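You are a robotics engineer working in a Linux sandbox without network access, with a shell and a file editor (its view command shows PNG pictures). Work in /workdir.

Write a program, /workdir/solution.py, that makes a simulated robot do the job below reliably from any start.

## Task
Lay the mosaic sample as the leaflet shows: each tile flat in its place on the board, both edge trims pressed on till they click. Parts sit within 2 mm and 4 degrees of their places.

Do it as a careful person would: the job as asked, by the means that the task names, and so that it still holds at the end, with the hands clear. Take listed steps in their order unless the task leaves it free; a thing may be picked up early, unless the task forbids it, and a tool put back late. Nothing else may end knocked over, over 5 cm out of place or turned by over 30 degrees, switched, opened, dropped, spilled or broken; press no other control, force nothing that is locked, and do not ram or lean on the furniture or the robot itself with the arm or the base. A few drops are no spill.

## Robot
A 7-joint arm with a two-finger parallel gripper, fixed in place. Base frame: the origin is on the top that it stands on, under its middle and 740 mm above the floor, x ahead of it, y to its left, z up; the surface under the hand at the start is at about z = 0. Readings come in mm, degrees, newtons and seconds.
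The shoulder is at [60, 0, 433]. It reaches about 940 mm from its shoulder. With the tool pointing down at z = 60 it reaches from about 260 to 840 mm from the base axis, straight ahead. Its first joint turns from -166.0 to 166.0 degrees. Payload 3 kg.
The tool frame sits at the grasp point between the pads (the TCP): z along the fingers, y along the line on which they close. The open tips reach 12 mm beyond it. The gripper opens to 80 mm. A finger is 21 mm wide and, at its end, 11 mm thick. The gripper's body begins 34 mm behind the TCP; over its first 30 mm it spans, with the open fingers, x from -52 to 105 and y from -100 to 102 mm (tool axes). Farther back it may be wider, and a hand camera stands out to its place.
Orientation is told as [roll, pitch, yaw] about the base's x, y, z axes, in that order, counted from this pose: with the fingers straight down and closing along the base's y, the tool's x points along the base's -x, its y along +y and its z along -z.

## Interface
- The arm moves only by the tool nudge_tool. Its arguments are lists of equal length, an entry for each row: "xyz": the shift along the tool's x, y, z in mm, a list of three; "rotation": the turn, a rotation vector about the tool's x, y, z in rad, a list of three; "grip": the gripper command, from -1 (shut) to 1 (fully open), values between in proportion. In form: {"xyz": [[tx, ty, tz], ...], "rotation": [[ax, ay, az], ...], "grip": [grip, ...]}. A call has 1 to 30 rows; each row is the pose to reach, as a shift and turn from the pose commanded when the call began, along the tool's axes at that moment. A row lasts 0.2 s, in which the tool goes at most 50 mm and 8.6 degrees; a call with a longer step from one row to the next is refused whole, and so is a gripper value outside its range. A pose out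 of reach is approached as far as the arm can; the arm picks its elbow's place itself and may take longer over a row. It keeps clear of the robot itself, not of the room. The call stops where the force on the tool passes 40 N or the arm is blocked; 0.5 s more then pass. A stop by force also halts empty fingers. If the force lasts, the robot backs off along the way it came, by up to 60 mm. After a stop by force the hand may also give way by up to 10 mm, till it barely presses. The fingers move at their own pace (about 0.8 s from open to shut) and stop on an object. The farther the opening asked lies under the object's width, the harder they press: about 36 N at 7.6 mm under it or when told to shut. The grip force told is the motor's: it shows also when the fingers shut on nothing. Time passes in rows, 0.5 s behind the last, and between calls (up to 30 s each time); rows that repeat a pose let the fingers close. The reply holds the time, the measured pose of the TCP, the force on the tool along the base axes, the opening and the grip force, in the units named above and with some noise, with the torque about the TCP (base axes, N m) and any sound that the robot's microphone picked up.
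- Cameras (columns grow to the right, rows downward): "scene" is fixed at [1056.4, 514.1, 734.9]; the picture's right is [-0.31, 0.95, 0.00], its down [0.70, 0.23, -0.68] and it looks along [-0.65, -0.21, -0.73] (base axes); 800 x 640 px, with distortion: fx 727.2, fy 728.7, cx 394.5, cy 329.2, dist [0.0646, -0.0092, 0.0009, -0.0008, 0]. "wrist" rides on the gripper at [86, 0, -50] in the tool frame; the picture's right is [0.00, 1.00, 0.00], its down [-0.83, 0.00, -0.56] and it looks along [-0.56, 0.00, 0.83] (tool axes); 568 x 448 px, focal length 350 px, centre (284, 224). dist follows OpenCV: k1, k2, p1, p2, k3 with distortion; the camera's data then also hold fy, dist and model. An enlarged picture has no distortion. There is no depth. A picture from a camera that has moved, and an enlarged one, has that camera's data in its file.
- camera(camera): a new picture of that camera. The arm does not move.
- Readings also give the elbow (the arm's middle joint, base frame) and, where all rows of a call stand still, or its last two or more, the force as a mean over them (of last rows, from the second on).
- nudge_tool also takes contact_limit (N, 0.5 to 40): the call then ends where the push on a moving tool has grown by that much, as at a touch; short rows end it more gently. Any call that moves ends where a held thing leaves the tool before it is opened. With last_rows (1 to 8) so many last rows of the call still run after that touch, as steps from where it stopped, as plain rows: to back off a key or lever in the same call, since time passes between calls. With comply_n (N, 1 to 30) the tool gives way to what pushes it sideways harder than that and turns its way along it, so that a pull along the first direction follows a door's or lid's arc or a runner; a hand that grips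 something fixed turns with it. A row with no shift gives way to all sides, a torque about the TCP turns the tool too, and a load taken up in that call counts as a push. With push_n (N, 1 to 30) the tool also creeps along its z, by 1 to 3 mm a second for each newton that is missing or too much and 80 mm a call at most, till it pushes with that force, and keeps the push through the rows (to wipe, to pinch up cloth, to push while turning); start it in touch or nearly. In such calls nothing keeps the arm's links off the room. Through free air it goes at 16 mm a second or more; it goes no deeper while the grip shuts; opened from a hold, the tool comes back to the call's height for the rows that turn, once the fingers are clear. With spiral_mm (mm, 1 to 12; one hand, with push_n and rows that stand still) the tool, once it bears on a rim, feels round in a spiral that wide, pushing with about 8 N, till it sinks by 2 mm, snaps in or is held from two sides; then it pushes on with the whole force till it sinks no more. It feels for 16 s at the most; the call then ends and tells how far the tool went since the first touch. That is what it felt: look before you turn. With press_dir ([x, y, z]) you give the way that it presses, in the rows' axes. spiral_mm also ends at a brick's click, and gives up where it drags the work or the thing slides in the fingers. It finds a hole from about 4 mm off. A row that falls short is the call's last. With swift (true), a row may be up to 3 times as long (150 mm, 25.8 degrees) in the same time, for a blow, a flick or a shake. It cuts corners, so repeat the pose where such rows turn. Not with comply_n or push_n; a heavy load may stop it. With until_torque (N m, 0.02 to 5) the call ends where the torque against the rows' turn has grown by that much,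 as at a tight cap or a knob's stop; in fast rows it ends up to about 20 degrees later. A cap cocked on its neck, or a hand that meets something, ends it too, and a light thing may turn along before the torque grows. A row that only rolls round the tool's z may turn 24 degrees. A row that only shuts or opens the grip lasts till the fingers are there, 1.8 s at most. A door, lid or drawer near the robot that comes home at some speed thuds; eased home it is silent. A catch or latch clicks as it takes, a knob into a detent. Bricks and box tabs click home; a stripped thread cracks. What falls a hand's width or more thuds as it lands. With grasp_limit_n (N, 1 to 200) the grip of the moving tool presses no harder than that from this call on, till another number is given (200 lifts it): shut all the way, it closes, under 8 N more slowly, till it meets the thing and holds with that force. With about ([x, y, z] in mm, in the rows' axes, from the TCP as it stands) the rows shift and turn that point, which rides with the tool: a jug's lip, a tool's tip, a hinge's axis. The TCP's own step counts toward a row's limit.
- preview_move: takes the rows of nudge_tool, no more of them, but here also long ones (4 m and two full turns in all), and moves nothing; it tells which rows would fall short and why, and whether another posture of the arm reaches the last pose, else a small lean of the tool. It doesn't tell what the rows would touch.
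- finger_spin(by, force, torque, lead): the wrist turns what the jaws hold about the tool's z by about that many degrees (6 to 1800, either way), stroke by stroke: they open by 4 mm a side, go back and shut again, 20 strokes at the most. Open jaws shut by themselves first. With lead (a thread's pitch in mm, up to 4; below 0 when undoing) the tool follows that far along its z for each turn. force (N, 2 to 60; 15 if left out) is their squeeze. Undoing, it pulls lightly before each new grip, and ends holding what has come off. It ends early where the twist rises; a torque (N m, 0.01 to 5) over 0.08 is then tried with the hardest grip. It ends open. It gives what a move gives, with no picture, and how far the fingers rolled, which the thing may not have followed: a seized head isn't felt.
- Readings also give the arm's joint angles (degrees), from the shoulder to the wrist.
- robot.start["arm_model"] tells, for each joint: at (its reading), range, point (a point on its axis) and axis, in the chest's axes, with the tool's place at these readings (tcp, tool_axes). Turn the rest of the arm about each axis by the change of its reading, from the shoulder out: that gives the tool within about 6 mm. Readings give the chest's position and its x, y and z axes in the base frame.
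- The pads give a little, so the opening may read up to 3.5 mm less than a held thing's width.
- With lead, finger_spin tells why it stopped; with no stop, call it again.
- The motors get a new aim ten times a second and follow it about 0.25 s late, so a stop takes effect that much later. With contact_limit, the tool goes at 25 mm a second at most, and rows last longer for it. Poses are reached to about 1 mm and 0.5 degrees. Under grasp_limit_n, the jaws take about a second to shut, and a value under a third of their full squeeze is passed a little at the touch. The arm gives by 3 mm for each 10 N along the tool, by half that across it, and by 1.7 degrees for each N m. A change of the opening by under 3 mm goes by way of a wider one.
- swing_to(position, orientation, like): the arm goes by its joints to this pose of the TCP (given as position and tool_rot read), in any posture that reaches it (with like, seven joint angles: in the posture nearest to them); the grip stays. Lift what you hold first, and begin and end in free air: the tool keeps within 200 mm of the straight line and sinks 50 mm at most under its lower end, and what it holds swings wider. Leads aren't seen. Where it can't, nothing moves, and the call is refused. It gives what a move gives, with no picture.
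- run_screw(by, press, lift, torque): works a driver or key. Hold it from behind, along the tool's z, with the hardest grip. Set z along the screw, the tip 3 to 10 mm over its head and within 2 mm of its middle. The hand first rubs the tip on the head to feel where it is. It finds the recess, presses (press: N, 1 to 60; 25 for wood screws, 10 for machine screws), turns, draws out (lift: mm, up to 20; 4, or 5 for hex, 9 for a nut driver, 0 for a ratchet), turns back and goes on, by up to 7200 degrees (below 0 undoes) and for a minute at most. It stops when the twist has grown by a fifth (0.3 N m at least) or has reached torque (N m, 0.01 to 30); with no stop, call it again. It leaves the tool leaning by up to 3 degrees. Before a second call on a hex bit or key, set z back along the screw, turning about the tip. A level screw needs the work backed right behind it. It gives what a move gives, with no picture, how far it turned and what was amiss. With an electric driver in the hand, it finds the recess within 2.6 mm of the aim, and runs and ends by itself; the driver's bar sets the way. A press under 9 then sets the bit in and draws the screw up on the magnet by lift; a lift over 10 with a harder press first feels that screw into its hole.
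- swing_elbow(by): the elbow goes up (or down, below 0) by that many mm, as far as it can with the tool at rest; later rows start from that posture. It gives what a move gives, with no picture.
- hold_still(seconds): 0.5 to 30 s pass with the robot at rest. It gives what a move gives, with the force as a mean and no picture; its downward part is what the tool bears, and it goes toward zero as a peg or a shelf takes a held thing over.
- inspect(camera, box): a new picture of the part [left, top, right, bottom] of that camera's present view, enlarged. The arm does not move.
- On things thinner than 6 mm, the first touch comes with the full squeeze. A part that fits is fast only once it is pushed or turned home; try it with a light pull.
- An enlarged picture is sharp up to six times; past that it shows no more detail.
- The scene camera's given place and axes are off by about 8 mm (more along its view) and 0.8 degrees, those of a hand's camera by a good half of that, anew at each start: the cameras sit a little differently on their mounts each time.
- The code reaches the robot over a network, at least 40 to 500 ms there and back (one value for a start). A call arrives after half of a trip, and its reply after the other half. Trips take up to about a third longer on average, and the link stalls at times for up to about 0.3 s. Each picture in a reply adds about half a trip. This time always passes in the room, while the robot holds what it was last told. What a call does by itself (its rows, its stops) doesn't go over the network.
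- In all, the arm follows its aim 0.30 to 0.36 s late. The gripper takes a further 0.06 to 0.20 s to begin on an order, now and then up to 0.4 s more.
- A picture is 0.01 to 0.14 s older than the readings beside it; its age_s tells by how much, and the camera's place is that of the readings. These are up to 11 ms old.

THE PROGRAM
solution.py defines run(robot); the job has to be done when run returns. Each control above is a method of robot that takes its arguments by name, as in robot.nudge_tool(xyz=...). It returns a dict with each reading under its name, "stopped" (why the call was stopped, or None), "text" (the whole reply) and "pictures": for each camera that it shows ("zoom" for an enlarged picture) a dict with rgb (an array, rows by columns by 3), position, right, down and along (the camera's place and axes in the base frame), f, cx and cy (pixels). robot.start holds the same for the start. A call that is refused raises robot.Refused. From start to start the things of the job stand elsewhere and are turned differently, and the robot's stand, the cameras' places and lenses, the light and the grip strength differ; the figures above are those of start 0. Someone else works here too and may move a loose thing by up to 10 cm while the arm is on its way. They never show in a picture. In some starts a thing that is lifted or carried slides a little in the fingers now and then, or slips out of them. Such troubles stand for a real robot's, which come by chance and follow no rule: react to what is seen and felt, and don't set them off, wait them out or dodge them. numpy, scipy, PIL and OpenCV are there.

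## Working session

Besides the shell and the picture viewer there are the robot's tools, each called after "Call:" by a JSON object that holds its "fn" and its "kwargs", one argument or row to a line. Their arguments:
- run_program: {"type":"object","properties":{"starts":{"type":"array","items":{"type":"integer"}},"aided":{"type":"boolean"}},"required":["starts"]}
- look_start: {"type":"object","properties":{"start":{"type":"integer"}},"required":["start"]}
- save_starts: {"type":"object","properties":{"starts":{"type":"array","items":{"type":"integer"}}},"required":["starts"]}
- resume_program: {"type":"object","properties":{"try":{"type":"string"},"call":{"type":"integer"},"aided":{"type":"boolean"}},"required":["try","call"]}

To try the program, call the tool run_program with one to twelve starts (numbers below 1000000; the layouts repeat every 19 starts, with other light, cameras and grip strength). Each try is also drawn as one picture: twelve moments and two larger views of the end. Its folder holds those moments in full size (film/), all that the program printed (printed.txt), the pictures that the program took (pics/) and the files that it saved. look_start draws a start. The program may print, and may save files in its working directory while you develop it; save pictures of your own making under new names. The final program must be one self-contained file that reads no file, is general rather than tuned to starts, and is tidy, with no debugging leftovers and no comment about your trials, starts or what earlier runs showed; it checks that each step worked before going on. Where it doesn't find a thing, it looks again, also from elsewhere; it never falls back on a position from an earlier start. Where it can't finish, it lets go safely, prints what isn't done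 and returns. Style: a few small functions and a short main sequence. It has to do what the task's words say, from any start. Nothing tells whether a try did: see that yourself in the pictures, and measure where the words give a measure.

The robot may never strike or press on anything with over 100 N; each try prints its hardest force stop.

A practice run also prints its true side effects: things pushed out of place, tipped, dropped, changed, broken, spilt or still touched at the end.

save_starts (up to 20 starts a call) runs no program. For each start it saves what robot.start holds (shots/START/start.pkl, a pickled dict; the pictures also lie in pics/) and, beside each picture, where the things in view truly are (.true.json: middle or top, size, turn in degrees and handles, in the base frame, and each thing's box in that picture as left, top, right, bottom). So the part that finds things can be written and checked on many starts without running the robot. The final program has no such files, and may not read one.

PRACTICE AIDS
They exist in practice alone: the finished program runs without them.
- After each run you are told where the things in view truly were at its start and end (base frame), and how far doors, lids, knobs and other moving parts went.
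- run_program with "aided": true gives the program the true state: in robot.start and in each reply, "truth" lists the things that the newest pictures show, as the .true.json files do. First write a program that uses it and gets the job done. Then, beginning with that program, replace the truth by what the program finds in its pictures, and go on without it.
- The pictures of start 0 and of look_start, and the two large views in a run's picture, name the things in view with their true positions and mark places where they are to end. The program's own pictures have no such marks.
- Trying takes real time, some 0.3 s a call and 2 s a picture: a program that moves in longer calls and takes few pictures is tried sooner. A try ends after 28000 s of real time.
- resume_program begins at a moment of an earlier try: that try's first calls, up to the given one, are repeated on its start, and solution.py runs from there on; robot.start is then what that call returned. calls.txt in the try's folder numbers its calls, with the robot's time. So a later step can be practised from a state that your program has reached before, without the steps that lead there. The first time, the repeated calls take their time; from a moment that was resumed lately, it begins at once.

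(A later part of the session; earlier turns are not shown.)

Call:
{"fn": "run_program", "kwargs": {
  "starts": [100,101,102,103,104,105,106,107,108,109]
}}

```text
start 100: the program ran to its end; ended at 1160 s after 828 calls; force stops 0; side effects: none; picture: runs/038_start100/film.png
truly, at the start (base frame, mm): sample board middle [338.0, -235.0, 11.0], turned 0.0 degrees; large mosaic tile middle [393.0, -336.0, 5.0], turned 95.0 degrees; long mosaic tile middle [146.0, -271.0, 5.0], turned -96.0 degrees; small mosaic tile middle [728.0, -165.0, 5.0], turned 46.0 degrees; long mosaic tile middle [124.0, -163.0, 5.0], turned 75.0 degrees; long mosaic tile middle [621.0, -141.0, 5.0], turned 152.0 degrees; large mosaic tile middle [449.0, -24.0, 5.0], turned 87.0 degrees; long mosaic tile middle [-23.0, -197.0, 5.0], turned 179.0 degrees; small mosaic tile middle [53.0, -231.0, 5.0], turned -152.0 degrees; small mosaic tile middle [676.0, -255.0, 5.0], turned -15.0 degrees; long mosaic tile middle [648.0, -331.0, 5.0], turned -30.0 degrees; edge trim middle [290.0, -119.0, 6.0], turned 171.0 degrees; edge trim middle [536.0, -184.0, 6.0], turned -85.0 degrees; leaflet middle [445.0, 148.0, 133.0], turned 9.0 degrees
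truly, at the end (base frame, mm): sample board middle [338.0, -235.0, 11.0], turned 0.0 degrees; large mosaic tile middle [285.0, -222.0, 21.0], turned 90.0 degrees; long mosaic tile middle [285.0, -261.0, 21.0], turned 180.0 degrees; small mosaic tile middle [324.0, -209.0, 21.0], turned 90.0 degrees; long mosaic tile middle [324.0, -248.0, 21.0], turned 90.0 degrees; long mosaic tile middle [363.0, -209.0, 21.0], turned 179.0 degrees; large mosaic tile middle [363.0, -248.0, 21.0], turned 0.0 degrees; long mosaic tile middle [402.0, -222.0, 21.0], turned 90.0 degrees; small mosaic tile middle [402.0, -261.0, 21.0], turned 90.0 degrees; small mosaic tile middle [428.0, -209.0, 21.0], turned 90.0 degrees; long mosaic tile middle [428.0, -248.0, 21.0], turned -90.0 degrees; edge trim middle [350.0, -187.0, 22.0], turned 0.0 degrees; edge trim middle [350.0, -283.0, 22.0], turned -180.0 degrees; leaflet middle [445.0, 148.0, 133.0], turned 9.0 degrees
All tiles and both trims are laid.

start 101: the program ran to its end; ended at 1134 s after 805 calls; force stops 0; side effects: none; picture: runs/038_start101/film.png
truly, at the start (base frame, mm): sample board middle [512.0, 231.0, 11.0], turned 180.0 degrees; large mosaic tile middle [369.0, 346.0, 5.0], turned -106.0 degrees; long mosaic tile middle [529.0, 81.0, 5.0], turned -61.0 degrees; small mosaic tile middle [242.0, 222.0, 5.0], turned 23.0 degrees; long mosaic tile middle [662.0, 123.0, 5.0], turned 0.0 degrees; long mosaic tile middle [229.0, 26.0, 5.0], turned 125.0 degrees; large mosaic tile middle [770.0, 213.0, 5.0], turned 116.0 degrees; long mosaic tile middle [596.0, 11.0, 5.0], turned 5.0 degrees; small mosaic tile middle [601.0, 128.0, 5.0], turned -30.0 degrees; small mosaic tile middle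 [301.0, 244.0, 5.0], turned -72.0 degrees; long mosaic tile middle [234.0, 152.0, 5.0], turned 96.0 degrees; edge trim middle [171.0, 173.0, 6.0], turned 89.0 degrees; edge trim middle [383.0, 70.0, 6.0], turned -46.0 degrees
truly, at the end (base frame, mm): sample board middle [512.0, 231.0, 11.0], turned 180.0 degrees; large mosaic tile middle [565.0, 218.0, 21.0], turned -90.0 degrees; long mosaic tile middle [565.0, 257.0, 21.0], turned 0.0 degrees; small mosaic tile middle [525.0, 205.0, 21.0], turned -1.0 degrees; long mosaic tile middle [526.0, 244.0, 21.0], turned 90.0 degrees; long mosaic tile middle [486.0, 205.0, 21.0], turned -1.0 degrees; large mosaic tile middle [487.0, 245.0, 21.0], turned 90.0 degrees; long mosaic tile middle [447.0, 219.0, 21.0], turned -90.0 degrees; small mosaic tile middle [447.0, 258.0, 21.0], turned 90.0 degrees; small mosaic tile middle [421.0, 206.0, 21.0], turned -89.0 degrees; long mosaic tile middle [422.0, 245.0, 21.0], turned 90.0 degrees; edge trim middle [500.0, 279.0, 22.0], turned -1.0 degrees; edge trim middle [499.0, 183.0, 22.0], turned 0.0 degrees; leaflet middle [475.0, -141.0, 133.0], turned -175.0 degrees
All tiles and both trims are laid.

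start 102: the program ran to its end; ended at 1288 s after 845 calls; force stops 0; side effects: none; picture: runs/038_start102/film.png
truly, at the start (base frame, mm): sample board middle [461.0, 286.0, 11.0], turned 40.0 degrees; large mosaic tile middle [576.0, 414.0, 5.0], turned 96.0 degrees; long mosaic tile middle [185.0, 176.0, 5.0], turned -160.0 degrees; small mosaic tile middle [424.0, 496.0, 5.0], turned -58.0 degrees; long mosaic tile middle [273.0, 74.0, 5.0], turned 77.0 degrees; long mosaic tile middle [471.0, 536.0, 5.0], turned -10.0 degrees; large mosaic tile middle [324.0, 149.0, 5.0], turned 118.0 degrees; long mosaic tile middle [334.0, 407.0, 5.0], turned -141.0 degrees; small mosaic tile middle [251.0, 314.0, 5.0], turned 56.0 degrees; small mosaic tile middle [679.0, 436.0, 5.0], turned -148.0 degrees; long mosaic tile middle [638.0, 529.0, 5.0], turned -126.0 degrees; edge trim middle [385.0, 361.0, 6.0], turned 46.0 degrees; edge trim middle [593.0, 264.0, 6.0], turned 51.0 degrees; leaflet middle [300.0, 620.0, 133.0], turned 46.0 degrees
truly, at the end (base frame, mm): sample board middle [461.0, 286.0, 11.0], turned 40.0 degrees; large mosaic tile middle [412.0, 262.0, 21.0], turned 130.0 degrees; long mosaic tile middle [437.0, 232.0, 21.0], turned -140.0 degrees; small mosaic tile middle [433.0, 297.0, 21.0], turned -50.0 degrees; long mosaic tile middle [458.0, 267.0, 21.0], turned 130.0 degrees; long mosaic tile middle [464.0, 322.0, 21.0], turned -140.0 degrees; large mosaic tile middle [489.0, 293.0, 21.0], turned 130.0 degrees; long mosaic tile middle [502.0, 337.0, 21.0], turned 130.0 degrees; small mosaic tile middle [527.0, 308.0, 21.0], turned -50.0 degrees; small mosaic tile middle [513.0, 364.0, 21.0], turned 130.0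 degrees; long mosaic tile middle [539.0, 334.0, 21.0], turned 130.0 degrees; edge trim middle [440.0, 331.0, 22.0], turned 40.0 degrees; edge trim middle [501.0, 257.0, 22.0], turned 40.0 degrees; leaflet middle [300.0, 620.0, 133.0], turned 46.0 degrees
All tiles and both trims are laid.

start 103: the program ran to its end; ended at 1206 s after 775 calls; force stops 0; side effects: none; picture: runs/038_start103/film.png
truly, at the start (base frame, mm): sample board middle [440.0, 179.0, 11.0], turned 45.0 degrees; large mosaic tile middle [593.0, 319.0, 5.0], turned 132.0 degrees; long mosaic tile middle [176.0, 157.0, 5.0], turned -124.0 degrees; small mosaic tile middle [699.0, 330.0, 5.0], turned 77.0 degrees; long mosaic tile middle [359.0, -4.0, 5.0], turned 131.0 degrees; long mosaic tile middle [487.0, 390.0, 5.0], turned 111.0 degrees; large mosaic tile middle [280.0, 43.0, 5.0], turned 177.0 degrees; long mosaic tile middle [234.0, 217.0, 5.0], turned 117.0 degrees; small mosaic tile middle [285.0, -64.0, 5.0], turned 2.0 degrees; small mosaic tile middle [657.0, 455.0, 5.0], turned 87.0 degrees; long mosaic tile middle [550.0, 566.0, 5.0], turned 39.0 degrees; edge trim middle [392.0, 302.0, 6.0], turned 51.0 degrees; edge trim middle [324.0, 319.0, 6.0], turned 35.0 degrees; leaflet middle [205.0, 482.0, 133.0], turned 52.0 degrees
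truly, at the end (base frame, mm): sample board middle [441.0, 179.0, 11.0], turned 45.0 degrees; large mosaic tile middle [394.0, 151.0, 21.0], turned -135.0 degrees; long mosaic tile middle [422.0, 123.0, 21.0], turned -135.0 degrees; small mosaic tile middle [412.0, 188.0, 21.0], turned 45.0 degrees; long mosaic tile middle [440.0, 160.0, 21.0], turned 135.0 degrees; long mosaic tile middle [440.0, 215.0, 21.0], turned 45.0 degrees; large mosaic tile middle [468.0, 188.0, 21.0], turned 45.0 degrees; long mosaic tile middle [477.0, 234.0, 21.0], turned -45.0 degrees; small mosaic tile middle [505.0, 206.0, 21.0], turned 45.0 degrees; small mosaic tile middle [486.0, 261.0, 21.0], turned 135.0 degrees; long mosaic tile middle [513.0, 234.0, 21.0], turned -46.0 degrees; edge trim middle [415.0, 222.0, 22.0], turned -135.0 degrees; edge trim middle [483.0, 154.0, 22.0], turned -135.0 degrees; leaflet middle [205.0, 482.0, 133.0], turned 52.0 degrees
All tiles and both trims are laid.

start 104: the program ran to its end; ended at 976 s after 726 calls; force stops 0; side effects: none; picture: runs/038_start104/film.png
truly, at the start (base frame, mm): sample board middle [466.0, 287.0, 11.0], turned 43.0 degrees; large mosaic tile middle [540.0, 451.0, 5.0], turned -100.0 degrees; long mosaic tile middle [487.0, 149.0, 5.0], turned 58.0 degrees; small mosaic tile middle [695.0, 524.0, 5.0], turned 29.0 degrees; long mosaic tile middle [341.0, 136.0, 5.0], turned 77.0 degrees; long mosaic tile middle [637.0, 431.0, 5.0], turned -48.0 degrees; large mosaic tile middle [270.0, 186.0, 5.0], turned 136.0 degrees; long mosaic tile middle [350.0, 44.0, 5.0], turned 129.0 degrees; small mosaic tile middle [259.0, 258.0, 5.0], turned -56.0 degrees; small mosaic tile middle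 [701.0, 431.0, 5.0], turned -37.0 degrees; long mosaic tile middle [496.0, 614.0, 5.0], turned 15.0 degrees; edge trim middle [398.0, 365.0, 6.0], turned 48.0 degrees; edge trim middle [352.0, 407.0, 6.0], turned 30.0 degrees
truly, at the end (base frame, mm): sample board middle [466.0, 287.0, 11.0], turned 43.0 degrees; large mosaic tile middle [418.0, 261.0, 21.0], turned 43.0 degrees; long mosaic tile middle [445.0, 232.0, 21.0], turned -137.0 degrees; small mosaic tile middle [439.0, 297.0, 21.0], turned 43.0 degrees; long mosaic tile middle [465.0, 268.0, 21.0], turned -47.0 degrees; long mosaic tile middle [466.0, 324.0, 21.0], turned -137.0 degrees; large mosaic tile middle [493.0, 294.0, 21.0], turned 43.0 degrees; long mosaic tile middle [505.0, 340.0, 21.0], turned 133.0 degrees; small mosaic tile middle [531.0, 312.0, 21.0], turned -47.0 degrees; small mosaic tile middle [515.0, 368.0, 21.0], turned -137.0 degrees; long mosaic tile middle [541.0, 339.0, 21.0], turned -47.0 degrees; edge trim middle [442.0, 331.0, 22.0], turned 43.0 degrees; edge trim middle [508.0, 260.0, 22.0], turned 43.0 degrees; leaflet middle [150.0, 464.0, 133.0], turned 53.0 degrees
All tiles and both trims are laid.

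start 105: the program ran to its end; ended at 1067 s after 748 calls; force stops 0; side effects: none; picture: runs/038_start105/film.png
truly, at the start (base frame, mm): sample board middle [405.0, 427.0, 11.0], turned 45.0 degrees; large mosaic tile middle [322.0, 539.0, 5.0], turned -45.0 degrees; long mosaic tile middle [237.0, 449.0, 5.0], turned -145.0 degrees; small mosaic tile middle [264.0, 569.0, 5.0], turned 85.0 degrees; long mosaic tile middle [195.0, 238.0, 5.0], turned 71.0 degrees; long mosaic tile middle [582.0, 621.0, 5.0], turned 65.0 degrees; large mosaic tile middle [128.0, 447.0, 5.0], turned -124.0 degrees; long mosaic tile middle [276.0, 287.0, 5.0], turned 95.0 degrees; small mosaic tile middle [365.0, 240.0, 5.0], turned -144.0 degrees; small mosaic tile middle [495.0, 651.0, 5.0], turned -104.0 degrees; long mosaic tile middle [626.0, 553.0, 5.0], turned -153.0 degrees; edge trim middle [535.0, 523.0, 6.0], turned 142.0 degrees; edge trim middle [376.0, 663.0, 6.0], turned 69.0 degrees
truly, at the end (base frame, mm): sample board middle [405.0, 427.0, 11.0], turned 45.0 degrees; large mosaic tile middle [358.0, 399.0, 21.0], turned -45.0 degrees; long mosaic tile middle [386.0, 371.0, 21.0], turned 45.0 degrees; small mosaic tile middle [377.0, 435.0, 21.0], turned 45.0 degrees; long mosaic tile middle [405.0, 408.0, 21.0], turned -45.0 degrees; long mosaic tile middle [405.0, 463.0, 21.0], turned -135.0 degrees; large mosaic tile middle [432.0, 435.0, 21.0], turned 135.0 degrees; long mosaic tile middle [441.0, 481.0, 21.0], turned 135.0 degrees; small mosaic tile middle [469.0, 454.0, 21.0], turned -135.0 degrees; small mosaic tile middle [450.0, 509.0, 21.0], turned 46.0 degrees; long mosaic tile middle [478.0, 481.0, 21.0], turned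 135.0 degrees; edge trim middle [380.0, 469.0, 22.0], turned 45.0 degrees; edge trim middle [447.0, 401.0, 22.0], turned 45.0 degrees; leaflet middle [211.0, 750.0, 133.0], turned 42.0 degrees
All tiles and both trims are laid.

start 106: the program ran to its end; ended at 1326 s after 903 calls; force stops 1, the hardest at 40 N; side effects: none; picture: runs/038_start106/film.png
truly, at the start (base frame, mm): sample board middle [530.0, -226.0, 11.0], turned 9.0 degrees; large mosaic tile middle [682.0, -15.0, 5.0], turned -159.0 degrees; long mosaic tile middle [212.0, -70.0, 5.0], turned 42.0 degrees; small mosaic tile middle [804.0, -298.0, 5.0], turned -5.0 degrees; long mosaic tile middle [242.0, -181.0, 5.0], turned 100.0 degrees; long mosaic tile middle [838.0, -151.0, 5.0], turned 2.0 degrees; large mosaic tile middle [532.0, -351.0, 5.0], turned -4.0 degrees; long mosaic tile middle [366.0, -259.0, 5.0], turned -6.0 degrees; small mosaic tile middle [311.0, -232.0, 5.0], turned 164.0 degrees; small mosaic tile middle [731.0, -118.0, 5.0], turned 174.0 degrees; long mosaic tile middle [784.0, -243.0, 5.0], turned 131.0 degrees; edge trim middle [482.0, -98.0, 6.0], turned 2.0 degrees; edge trim middle [505.0, -32.0, 6.0], turned -171.0 degrees; leaflet middle [497.0, 139.0, 133.0], turned -1.0 degrees
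truly, at the end (base frame, mm): sample board middle [530.0, -226.0, 11.0], turned 9.0 degrees; large mosaic tile middle [476.0, -221.0, 21.0], turned -81.0 degrees; long mosaic tile middle [482.0, -260.0, 21.0], turned 8.0 degrees; small mosaic tile middle [512.0, -203.0, 21.0], turned -81.0 degrees; long mosaic tile middle [518.0, -241.0, 21.0], turned 99.0 degrees; long mosaic tile middle [551.0, -197.0, 21.0], turned -171.0 degrees; large mosaic tile middle [557.0, -235.0, 21.0], turned -81.0 degrees; long mosaic tile middle [592.0, -204.0, 21.0], turned 99.0 degrees; small mosaic tile middle [598.0, -242.0, 21.0], turned -171.0 degrees; small mosaic tile middle [615.0, -187.0, 21.0], turned 99.0 degrees; long mosaic tile middle [622.0, -225.0, 21.0], turned 99.0 degrees; edge trim middle [549.0, -272.0, 22.0], turned 9.0 degrees; edge trim middle [535.0, -177.0, 22.0], turned -171.0 degrees; leaflet middle [497.0, 139.0, 133.0], turned -1.0 degrees
All tiles and both trims are laid.

start 107: the program ran to its end; ended at 1026 s after 690 calls; force stops 0; side effects: none; picture: runs/038_start107/film.png
truly, at the start (base frame, mm): sample board middle [453.0, -279.0, 11.0], turned -10.0 degrees; large mosaic tile middle [636.0, -260.0, 5.0], turned 30.0 degrees; long mosaic tile middle [270.0, -285.0, 5.0], turned -174.0 degrees; small mosaic tile middle [484.0, -73.0, 5.0], turned 98.0 degrees; long mosaic tile middle [90.0, -328.0, 5.0], turned 175.0 degrees; long mosaic tile middle [684.0, -355.0, 5.0], turned -14.0 degrees; large mosaic tile middle [428.0, -90.0, 5.0], turned -95.0 degrees; long mosaic tile middle [250.0, -189.0, 5.0], turned 128.0 degrees; small mosaic tile middle [252.0, -386.0, 5.0], turned 136.0 degrees; small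 mosaic tile middle [562.0, -393.0, 5.0], turned 108.0 degrees; long mosaic tile middle [838.0, -300.0, 5.0], turned 125.0 degrees; edge trim middle [440.0, -168.0, 6.0], turned 3.0 degrees; edge trim middle [660.0, -113.0, 6.0], turned 5.0 degrees; leaflet middle [504.0, 77.0, 133.0], turned 5.0 degrees
truly, at the end (base frame, mm): sample board middle [453.0, -279.0, 11.0], turned -10.0 degrees; large mosaic tile middle [403.0, -257.0, 21.0], turned 80.0 degrees; long mosaic tile middle [397.0, -295.0, 21.0], turned 170.0 degrees; small mosaic tile middle [444.0, -251.0, 21.0], turned 80.0 degrees; long mosaic tile middle [437.0, -289.0, 21.0], turned 80.0 degrees; long mosaic tile middle [482.0, -258.0, 21.0], turned -10.0 degrees; large mosaic tile middle [476.0, -296.0, 21.0], turned 170.0 degrees; long mosaic tile middle [518.0, -278.0, 21.0], turned 79.0 degrees; small mosaic tile middle [512.0, -316.0, 21.0], turned 170.0 degrees; small mosaic tile middle [547.0, -269.0, 21.0], turned -10.0 degrees; long mosaic tile middle [540.0, -308.0, 21.0], turned 80.0 degrees; edge trim middle [456.0, -328.0, 22.0], turned -10.0 degrees; edge trim middle [474.0, -234.0, 22.0], turned -10.0 degrees; leaflet middle [504.0, 77.0, 133.0], turned 5.0 degrees
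All tiles and both trims are laid.

start 108: the program ran to its end; ended at 926 s after 566 calls; force stops 0; side effects: none; picture: runs/038_start108/film.png
truly, at the start (base frame, mm): sample board middle [367.0, 313.0, 11.0], turned -1.0 degrees; large mosaic tile middle [159.0, 302.0, 5.0], turned 134.0 degrees; long mosaic tile middle [749.0, 358.0, 5.0], turned 81.0 degrees; small mosaic tile middle [75.0, 356.0, 5.0], turned 12.0 degrees; long mosaic tile middle [552.0, 320.0, 5.0], turned 13.0 degrees; long mosaic tile middle [53.0, 276.0, 5.0], turned -74.0 degrees; large mosaic tile middle [730.0, 231.0, 5.0], turned 167.0 degrees; long mosaic tile middle [553.0, 246.0, 5.0], turned 156.0 degrees; small mosaic tile middle [575.0, 103.0, 5.0], turned -93.0 degrees; small mosaic tile middle [209.0, 376.0, 5.0], turned -81.0 degrees; long mosaic tile middle [260.0, 204.0, 5.0], turned 42.0 degrees; edge trim middle [430.0, 178.0, 6.0], turned -9.0 degrees; edge trim middle [381.0, 103.0, 6.0], turned 175.0 degrees; leaflet middle [390.0, -44.0, 133.0], turned 176.0 degrees
truly, at the end (base frame, mm): sample board middle [367.0, 313.0, 11.0], turned -1.0 degrees; large mosaic tile middle [314.0, 328.0, 21.0], turned 88.0 degrees; long mosaic tile middle [313.0, 289.0, 21.0], turned 179.0 degrees; small mosaic tile middle [354.0, 340.0, 21.0], turned -1.0 degrees; long mosaic tile middle [353.0, 301.0, 21.0], turned -91.0 degrees; long mosaic tile middle [393.0, 339.0, 21.0], turned -1.0 degrees; large mosaic tile middle [392.0, 299.0, 21.0], turned 89.0 degrees; long mosaic tile middle [432.0, 325.0, 21.0], turned -91.0 degrees; small mosaic tile middle [431.0, 286.0, 21.0], turned -1.0 degrees; small mosaic tile middle [457.0,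 337.0, 21.0], turned -91.0 degrees; long mosaic tile middle [456.0, 298.0, 21.0], turned -91.0 degrees; edge trim middle [430.0, 178.0, 6.0], turned -9.0 degrees; edge trim middle [381.0, 103.0, 6.0], turned 175.0 degrees; leaflet middle [390.0, -44.0, 133.0], turned 176.0 degrees
Stopped: the gold edge trim could not be laid
Not laid: gold edge trim, gold edge trim

start 109: the program ran to its end; ended at 530 s after 341 calls; force stops 0; side effects: none; picture: runs/038_start109/film.png
truly, at the start (base frame, mm): sample board middle [85.0, -414.0, 11.0], turned -42.0 degrees; large mosaic tile middle [452.0, -619.0, 5.0], turned -43.0 degrees; long mosaic tile middle [52.0, -557.0, 5.0], turned 153.0 degrees; small mosaic tile middle [167.0, -349.0, 5.0], turned 161.0 degrees; long mosaic tile middle [-177.0, -220.0, 5.0], turned -123.0 degrees; long mosaic tile middle [347.0, -599.0, 5.0], turned -24.0 degrees; large mosaic tile middle [250.0, -373.0, 5.0], turned 173.0 degrees; long mosaic tile middle [-46.0, -333.0, 5.0], turned -122.0 degrees; small mosaic tile middle [256.0, -466.0, 5.0], turned -161.0 degrees; small mosaic tile middle [416.0, -697.0, 5.0], turned 115.0 degrees; long mosaic tile middle [210.0, -549.0, 5.0], turned 94.0 degrees; edge trim middle [101.0, -221.0, 6.0], turned -44.0 degrees; edge trim middle [385.0, -481.0, 6.0], turned -52.0 degrees; leaflet middle [434.0, -209.0, 133.0], turned -53.0 degrees
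truly, at the end (base frame, mm): sample board middle [85.0, -414.0, 11.0], turned -42.0 degrees; large mosaic tile middle [54.0, -369.0, 21.0], turned 48.0 degrees; long mosaic tile middle [28.0, -398.0, 21.0], turned 137.0 degrees; small mosaic tile middle [92.0, -386.0, 21.0], turned 138.0 degrees; long mosaic tile middle [66.0, -414.0, 21.0], turned -132.0 degrees; long mosaic tile middle [214.0, -487.0, 5.0], turned -35.0 degrees; large mosaic tile middle [95.0, -441.0, 21.0], turned 47.0 degrees; long mosaic tile middle [-46.0, -333.0, 5.0], turned -122.0 degrees; small mosaic tile middle [256.0, -466.0, 5.0], turned -161.0 degrees; small mosaic tile middle [416.0, -697.0, 5.0], turned 115.0 degrees; long mosaic tile middle [210.0, -549.0, 5.0], turned 94.0 degrees; edge trim middle [101.0, -221.0, 6.0], turned -44.0 degrees; edge trim middle [385.0, -481.0, 6.0], turned -52.0 degrees; leaflet middle [434.0, -209.0, 133.0], turned -53.0 degrees
Stopped: the grey long tile could not be laid
Not laid: grey long tile, blue small tile, black long tile, blue long tile, teal small tile, gold edge trim, gold edge trim
```

```bash
cd /workdir/runs/038_start108; ls pics | wc -l; ls pics | tail -30; tail -110 calls.txt | cut -c1-200 | head -120
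```

```text
142
572_zoom.json
572_zoom.png
575_zoom.json
575_zoom.png
578_zoom.json
578_zoom.png
582_zoom.json
582_zoom.png
585_zoom.json
585_zoom.png
588_zoom.json
588_zoom.png
591_zoom.json
591_zoom.png
594_zoom.json
594_zoom.png
597_zoom.json
597_zoom.png
600_zoom.json
600_zoom.png
604_zoom.json
604_zoom.png
607_zoom.json
607_zoom.png
610_zoom.json
610_zoom.png
613_zoom.json
613_zoom.png
616_zoom.json
616_zoom.png
457 726.6 s nudge_tool
458 728.0 s nudge_tool
459 729.3 s nudge_tool
460 731.2 s nudge_tool
461 732.5 s nudge_tool
462 735.0 s nudge_tool
463 735.4 s preview_move
464 737.1 s nudge_tool
465 738.7 s nudge_tool
466 740.0 s nudge_tool
467 743.1 s nudge_tool
468 744.5 s nudge_tool
469 745.8 s nudge_tool
470 746.1 s preview_move
471 749.1 s nudge_tool
472 750.3 s swing_elbow
473 752.1 s swing_to
474 752.4 s inspect
475 753.0 s preview_move
476 757.1 s nudge_tool
477 757.5 s inspect
478 758.3 s preview_move
479 760.3 s nudge_tool
480 762.5 s nudge_tool
481 765.2 s nudge_tool
482 766.5 s nudge_tool
483 767.9 s nudge_tool
484 769.2 s nudge_tool
485 770.6 s nudge_tool
486 771.9 s nudge_tool
487 773.2 s nudge_tool
488 774.6 s nudge_tool
489 776.0 s nudge_tool
490 777.3 s nudge_tool
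491 778.7 s nudge_tool
492 780.1 s nudge_tool
493 781.4 s nudge_tool
494 782.7 s nudge_tool
495 784.0 s nudge_tool
496 786.3 s nudge_tool
497 786.6 s inspect
498 788.5 s nudge_tool
499 788.8 s preview_move
500 791.5 s nudge_tool
501 791.8 s inspect
502 793.3 s nudge_tool
503 795.7 s nudge_tool
504 797.0 s nudge_tool
505 798.4 s nudge_tool
506 799.7 s nudge_tool
507 801.0 s nudge_tool
508 802.4 s nudge_tool
509 804.3 s nudge_tool
510 805.7 s nudge_tool
511 808.3 s nudge_tool
512 808.6 s preview_move
513 810.4 s nudge_tool
514 811.9 s nudge_tool
515 813.3 s nudge_tool
516 816.6 s nudge_tool
517 818.0 s nudge_tool
518 819.4 s nudge_tool
519 819.7 s preview_move
520 822.6 s nudge_tool
521 822.9 s inspect
522 823.4 s preview_move
523 827.1 s nudge_tool
524 827.4 s inspect
525 831.7 s preview_move
526 834.0 s nudge_tool
527 834.3 s inspect
528 838.5 s preview_move
529 840.6 s nudge_tool
530 841.1 s inspect
531 845.4 s preview_move
532 847.6 s nudge_tool
533 847.9 s inspect
534 851.9 s preview_move
535 854.1 s nudge_tool
536 854.4 s inspect
537 858.3 s preview_move
538 860.4 s nudge_tool
539 860.8 s inspect
540 864.5 s preview_move
541 866.6 s nudge_tool
542 866.9 s inspect
543 870.6 s preview_move
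544 872.8 s nudge_tool
545 873.2 s inspect
546 877.4 s preview_move
547 879.5 s nudge_tool
548 879.9 s inspect
549 884.1 s preview_move
550 886.2 s nudge_tool
551 886.5 s inspect
552 890.7 s preview_move
553 892.9 s nudge_tool
554 893.3 s inspect
555 897.5 s preview_move
556 899.6 s nudge_tool
557 899.9 s inspect
558 904.3 s preview_move
559 906.4 s nudge_tool
560 906.8 s inspect
561 911.1 s preview_move
562 913.3 s nudge_tool
563 913.6 s inspect
564 922.1 s nudge_tool
565 922.5 s preview_move
566 926.1 s nudge_tool
```

View /workdir/runs/038_start108/film.png

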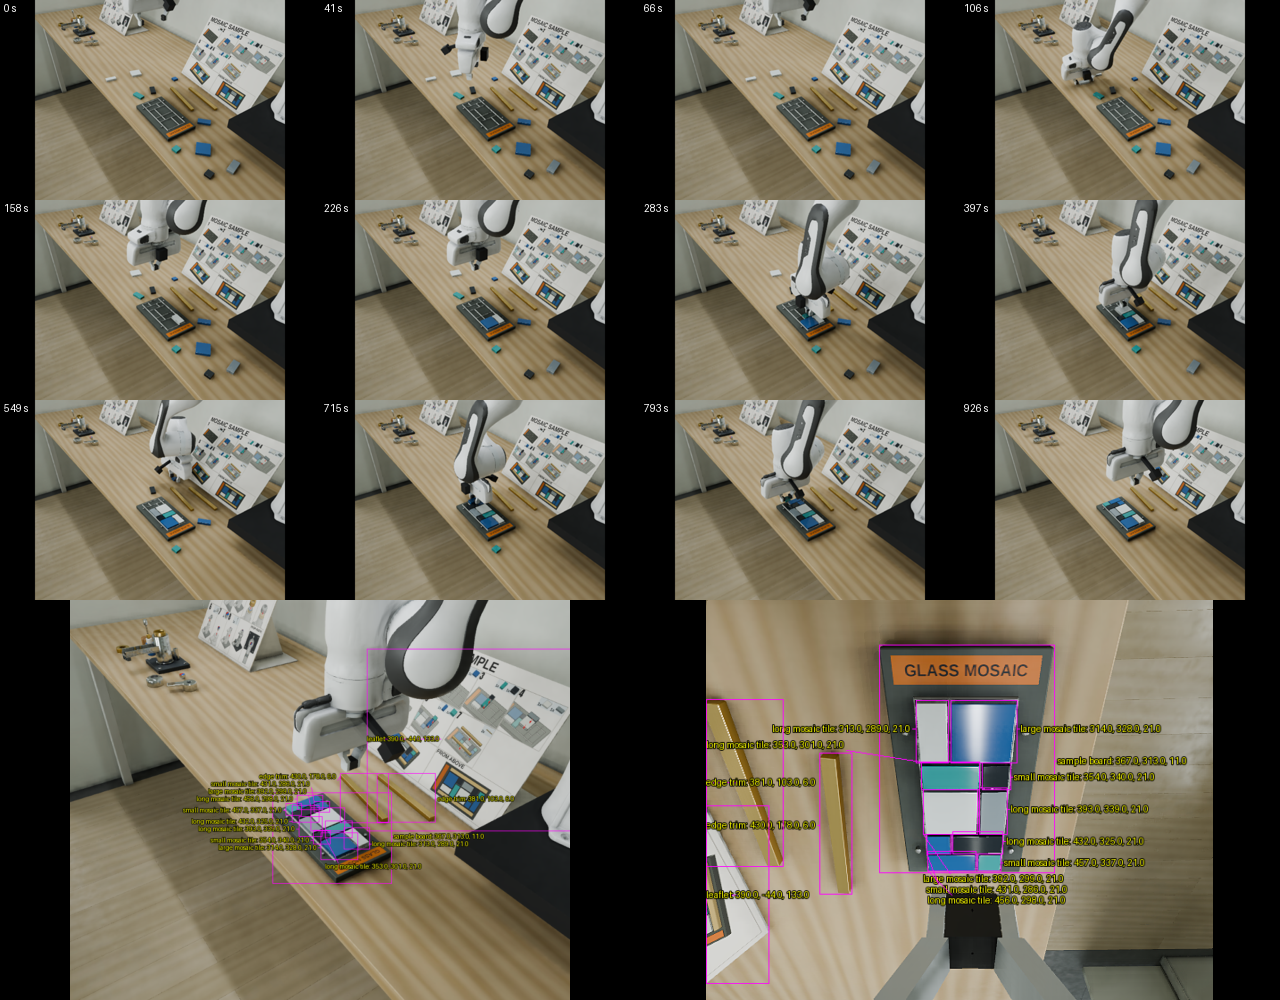

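View /workdir/runs/038_start109/film.png

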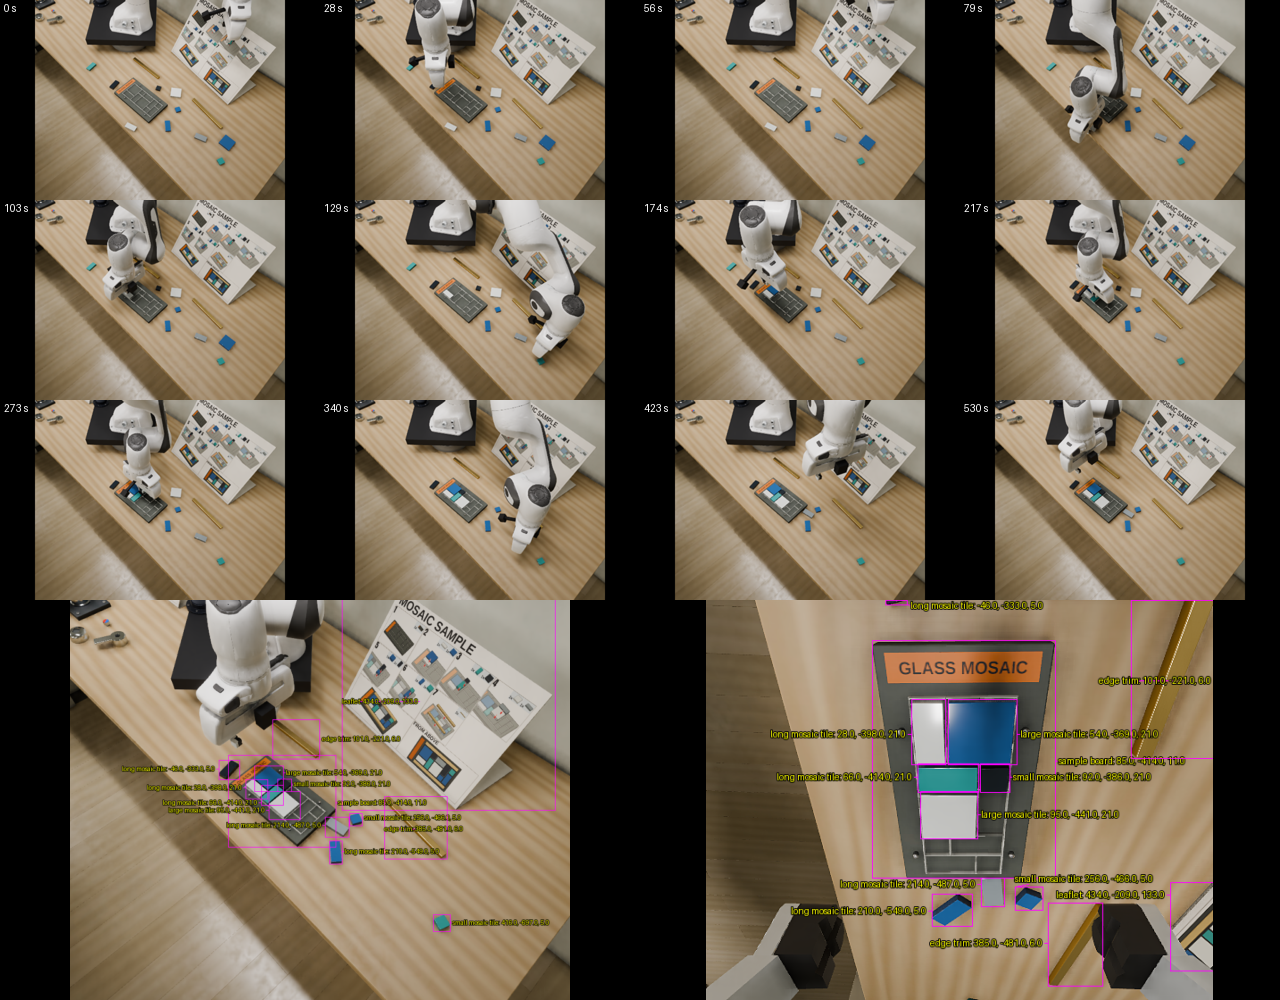

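```bash
cd /workdir/runs/038_start109; tail -95 calls.txt | awk '{printf "%s:%s:%s ", $1,$2,substr($4,1,4)}'; echo; ls pics | grep png | tail -32 | tr '\n' ' '; cat ../../dev/pics.py; cat ../../dev/t10.py; cat ../../dev/t11.py
```

```text
247:346.2:nudg 248:347.4:nudg 249:349.6:nudg 250:349.8:insp 251:351.6:nudg 252:351.8:prev 253:354.4:nudg 254:354.5:prev 255:357.2:nudg 256:357.3:insp 257:357.8:prev 258:360.2:nudg 259:360.3:insp 260:360.9:prev 261:364.5:nudg 262:364.7:insp 263:365.3:prev 264:368.3:nudg 265:369.4:swin 266:371.0:swin 267:371.1:insp 268:371.7:prev 269:377.0:nudg 270:381.2:nudg 271:382.6:swin 272:383.9:swin 273:384.1:insp 274:384.5:prev 275:387.6:nudg 276:387.7:insp 277:388.4:prev 278:393.6:nudg 279:396.9:nudg 280:398.6:swin 281:399.8:swin 282:400.0:insp 283:400.6:insp 284:401.7:prev 285:407.0:nudg 286:411.0:nudg 287:413.1:swin 288:414.8:swin 289:414.9:insp 290:415.7:insp 291:417.2:prev 292:422.6:nudg 293:424.1:nudg 294:424.3:insp 295:425.6:insp 296:426.9:prev 297:432.1:nudg 298:433.5:nudg 299:433.7:insp 300:434.6:insp 301:435.9:prev 302:438.9:nudg 303:440.1:swin 304:441.8:swin 305:442.0:insp 306:442.8:insp 307:444.2:prev 308:448.9:nudg 309:449.1:insp 310:449.9:insp 311:451.3:prev 312:455.3:nudg 313:455.5:insp 314:456.2:insp 315:457.7:prev 316:460.7:nudg 317:461.9:swin 318:463.4:swin 319:463.6:insp 320:464.2:insp 321:465.7:prev 322:470.1:nudg 323:471.6:swin 324:472.9:swin 325:473.1:insp 326:474.1:insp 327:475.1:prev 328:478.8:nudg 329:478.9:insp 330:479.2:prev 331:483.1:nudg 332:483.2:insp 333:483.5:prev 334:488.8:nudg 335:491.4:nudg 336:491.6:insp 337:522.9:nudg 338:523.0:prev 339:526.5:nudg 340:527.6:swin 341:530.0:swin 
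248_zoom.png 252_zoom.png 274_zoom.png 277_zoom.png 287_zoom.png 293_zoom.png 297_zoom.png 300_zoom.png 305_zoom.png 312_zoom.png 315_zoom.png 322_zoom.png 323_zoom.png 329_zoom.png 330_zoom.png 335_zoom.png 336_zoom.png 340_zoom.png 341_zoom.png 346_zoom.png 347_zoom.png 351_zoom.png 352_zoom.png 355_zoom.png 356_zoom.png 361_zoom.png 362_zoom.png 368_zoom.png 369_zoom.png 372_zoom.png 375_zoom.png 379_zoom.png import cv2,glob,sys,numpy as np
from lib import grid
d='/workdir/runs/%03d_start%s'%(int(sys.argv[1]),sys.argv[2])
F=sorted(glob.glob(d+'/pics/*_zoom.png'),key=lambda f:int(f.split('/')[-1].split('_')[0]))
N=[int(l.split()[0]) for l in open(d+'/calls.txt') if 'inspect' in l]
I=[]
for n in map(int,sys.argv[3:]):
    im=cv2.resize(cv2.imread(F[N.index(n)]),(568,448)); cv2.putText(im,str(n),(5,20),0,.7,(255,255,0),2); I.append(im)
cv2.imwrite('../v/a.png',grid(I,3))
from lib import *
from t6 import true_parts
import time,sys
ORDER=[1,0,3,2,5,4,7,6,9,8,10,11]
class Fake:
    def __init__(s,k): s.start=pickle.load(open(f'/workdir/shots/{k}/start.pkl','rb'))
def fake_bench(s):
    b=Bench(Fake(s)); T=truth(s); b.board=true_board(T); b.leaflet=true_leaflet(T)
    if b.leaflet is None:
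        v=start_view(s,'scene'); b.leaflet=b.board@inverse(find_pattern(v,BOARD_PATTERN))@find_pattern(v,LEAFLET_PATTERN)
    P=true_parts(T); assert len(P)==12,(s,len(P))
    for p,k in zip(b.parts,ORDER): assert P[k][0]==p.size; p.pose=P[k][1]
    tiles = [part.body(margin=10) for part in b.parts if part.size != TRIM]
    b.table = np.concatenate([*tiles, b.board_points(), b.leaflet_points(), [(0, 0, 0)]])
    return b
if __name__=='__main__':
  for s in map(int,sys.argv[1:]) if sys.argv[1:] else range(19):
    b=fake_bench(s)
    for i,p in enumerate(b.parts):
        g=grasps(b,p,p.pose)
        if not g:
            t=time.time(); sh=list(itertools.islice(shifts(b,p),16)); res='NONE'
            for k,start in enumerate(itertools.islice(pressing_spots(b,p),30)):
                slide=next((path for path in (line(start,start+x,5) for x in sh) if all(fits(b,p,q) for q in path[::-3])),None)
                if slide is not None: res='k%d at %s rel %.0f lean %.0f shift %s'%(k,apply(inverse(p.pose),start[:3])[:2].round(),start[3]-azimuth(start),start[4],(slide[-1]-start)[:2].round()); break
            print(s,i,p,p.pose[:2,3].round(),'r%.0f'%radius(p.pose[:3,3]),'shifts',len(sh),res,'%.1fs'%(time.time()-t))
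        p.laid=True; p.pose=b.board@p.place
from t10 import *
for s in map(int,sys.argv[1:]) if sys.argv[1:] else range(19):
    b=fake_bench(s); out=[]
    print(s,'wall from shoulder %.0f'%(LEAFLET_DEPTH+30-apply(inverse(b.leaflet),SHOULDER)[1]))
    for i,p in enumerate(b.parts):
        if not grasps(b,p,p.pose):
            t=time.time(); G=list(itertools.islice(pinches(b,p),8)); c=p.pose[:3,3]
            if G:
                g=G[0]; q=unframe(inverse(p.pose)@frame(*g.spot)); res='pinch n%d off %s twist %.0f lean %.0f rel %.0f open %.0f room %.0f'%(len(G),q[:2].round(),wrap(q[3],90),g.spot[4],g.spot[3]-azimuth(g.spot),g.opening,b.hand_room(g.spot))
                old=b.arm.spot,b.arm.reply; b.arm.spot=at_height(g.spot,CARRY); b.arm.reply=dict(gripper_width=g.opening-14); b.held=p; b.in_hand=inverse(frame(*g.spot))@p.pose
                f=next(free_patches(b),None); res+=' NOROOM' if f is None else ' -> %s r%.0f dyaw %.0f'%((f[1][:2,3]-c[:2]).round(),radius(f[1][:3,3]),f[0][3]-g.spot[3])
                b.held=None; b.arm.spot,b.arm.reply=old
            else:
                P=list(itertools.islice(pushes(b,p),4)); res='push n%d lean %.0f d %.0f'%(len(P),P[0][0][4],np.linalg.norm(P[0][-1][:2]-P[0][0][:2])) if P else 'NONE'
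            print('  ',i,p,c[:2].round(),'r%.0f'%radius(c),res,'%.1fs'%(time.time()-t))
        p.laid=True; p.pose=b.board@p.place
```

```bash
cd /workdir/dev; python3 pics.py 38 109 256 259 262 267 273 276 282 294 329
```

```text
(no output)
```

View /workdir/v/a.png

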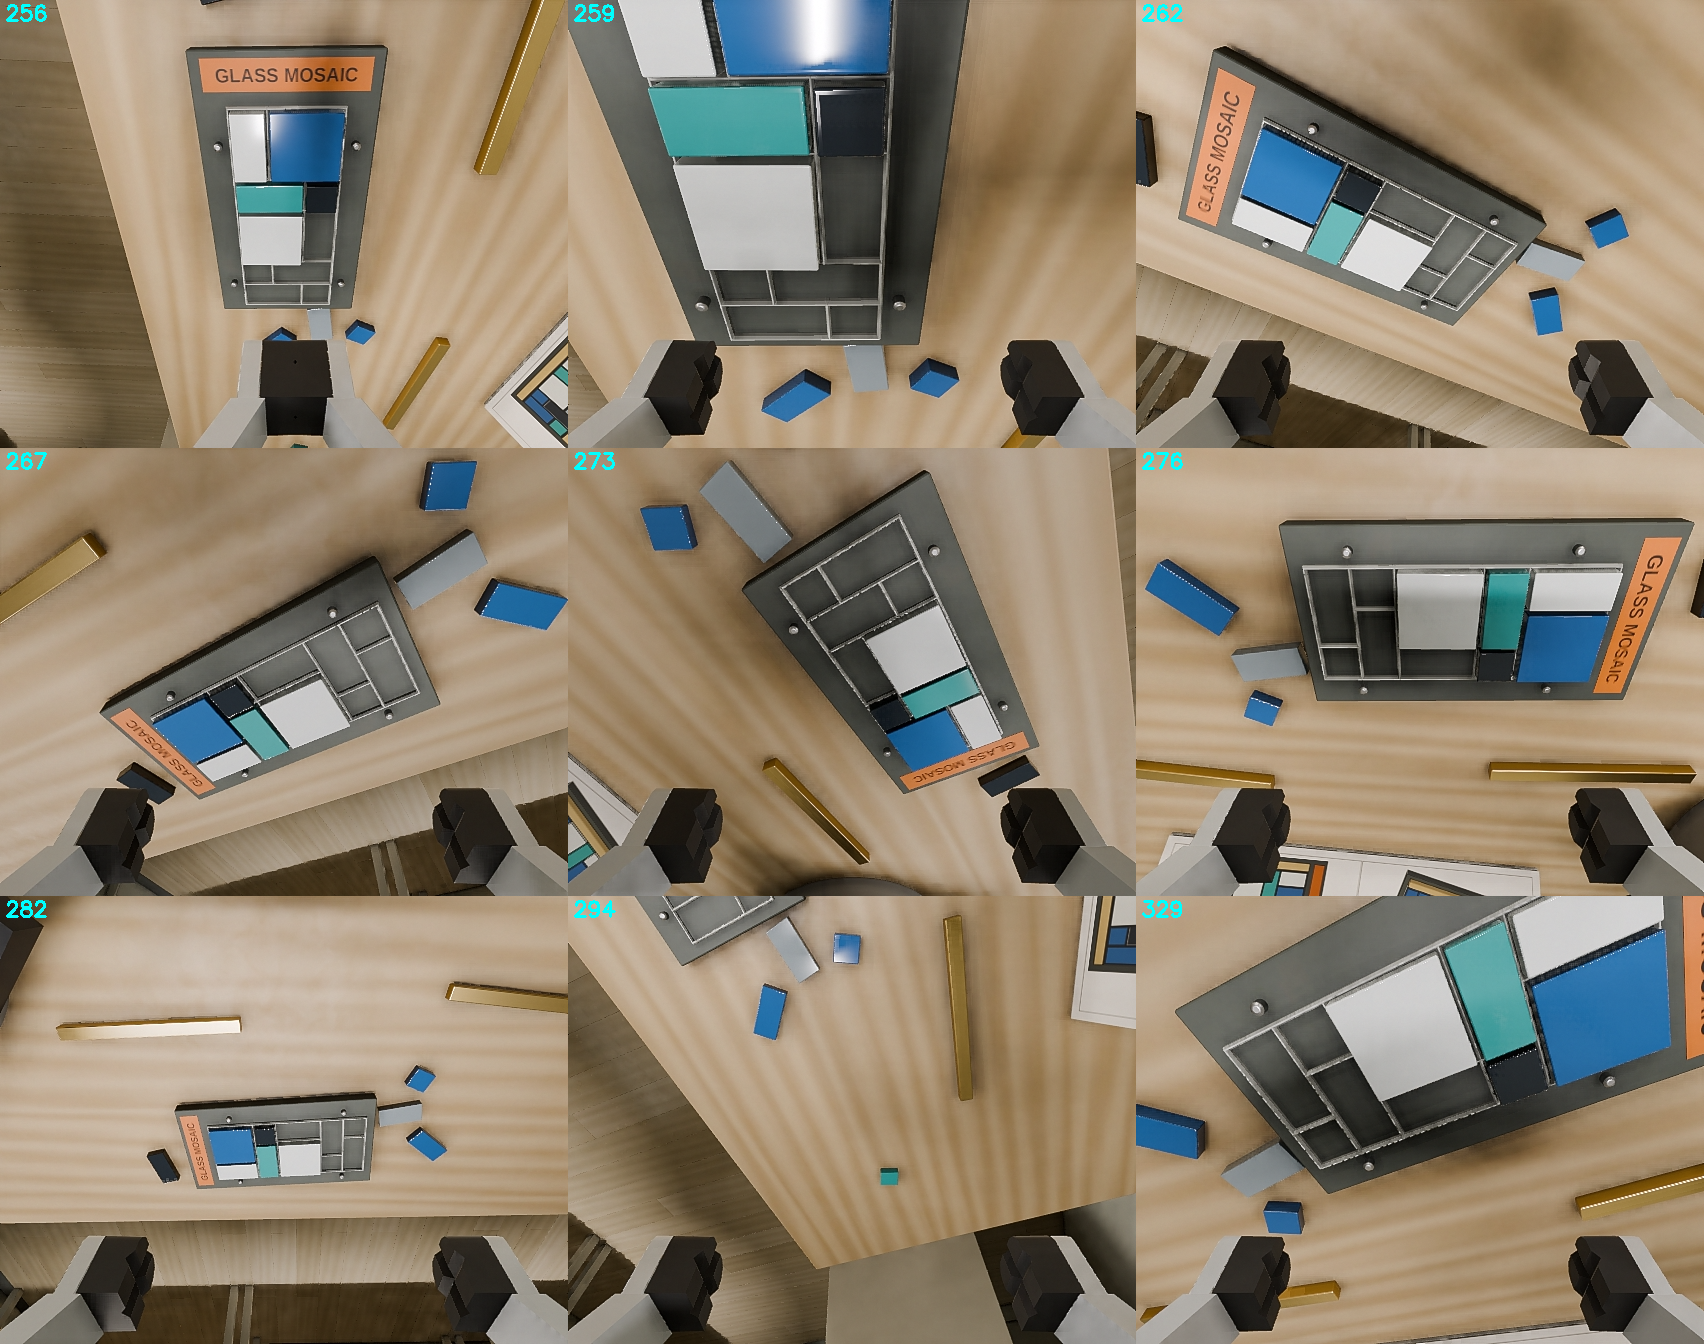

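View /workdir/runs/038_start106/film.png

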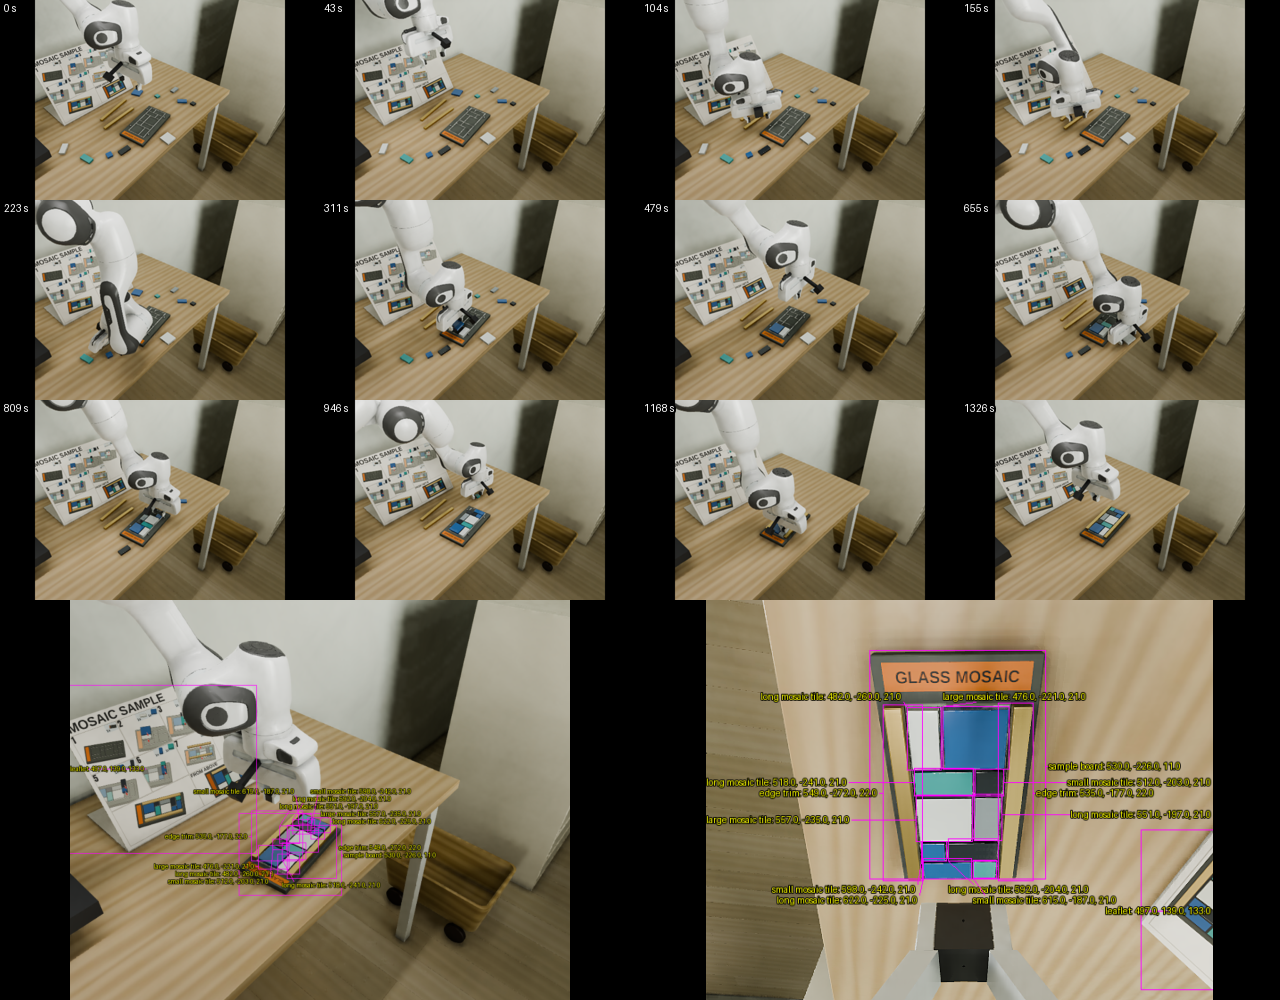

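```bash
cd /workdir/runs/038_start106; awk '{printf "%s", ($4=="nudge_tool"?"n":($4=="preview_move"?"p":($4=="inspect"?"I":($4=="swing_to"?"S":"E")))); if(NR%100==0) printf " %s\n",$2}' calls.txt; echo; grep -v -E "nudge_tool$|preview_move$|inspect$|swing_to$|swing_elbow$" calls.txt | head
```

```text
nIpnIpnIpnIpnESIpnIpnIpnIpnESIpnESIpnIIpnIpnnSSpnIppppppnSSpnnSSppppppnSSpnnSSpppppppppppnSSpnSSpppp 137.2
ppnSSpnnSSppppppnSSpnnSSppppppnSSpnSSpppppppppppnnnnnpnnnnpnSSpnIpnnnnnInpnInnnnnnnnnnnpnnnnnnpnESIp 283.4
nIpnnnnnnnnnnnInpnInnnnnnnnnnnpnnnnnnnnnnnnnnnnnnpnIpnIpnIpnnIpnnnnnnpnnnnpnIpnnnnnnnInpnInnnnnnnnnn 455.7
nnnnnpnnnnnnpnESIpnSSpnIpnnnnnnnInpnSSpnInnnnnnnnnnnnnnnnnnnnnnnpnnnnnnpnIpnIpnnnnnnpnnnnpnIpnnnnnnn 602.5
nInpnInnnnnnnnnnnnnnnnpnnnnnnpnIpnIpnnnnnnnnnnnnInpnInnnnnnnpnnnnnnpnESIpnIpnnnnnnpnnnnpnIpnnnnnnInp 746.5
nnInnnnnnnnpnnnnnnpnIpnIpnnnnnnnnInpnInnnnnnnpnnnnnnpnIpnIpnnnnnnnnInpnInnnnnnnnnnnnnnnpnnnnnnpnIpnI 885.2
pnnnnnnnInpnInnnnnnnnnnnnnpnnnnnnpnIpnIpnnnnnnnnnnnnnInpnInnnnnnnnnpnnnnnnpnIpnIpnnnnnInpnInnnnnnnnn 1018.0
nnnnnnnnnnnpnnnnnnnnnnnnpnIpnIpnIpnIIpnIpnnnnnpnIpnnnnnnnnnnInpnInnnnnnnnnnpnnnnnnnnnnnnpnIInpnnnnnn 1170.3
npnnnnnnnpnnnnnnnpnnnnnnnpnnnnnnnpnnnnnnnpnnnnnnnpnnnnnnnpnnnnnnnpnnnnnnnpnnnnnnnnnnnnnpnnnnnnnnnnnn 1322.0
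npn
```

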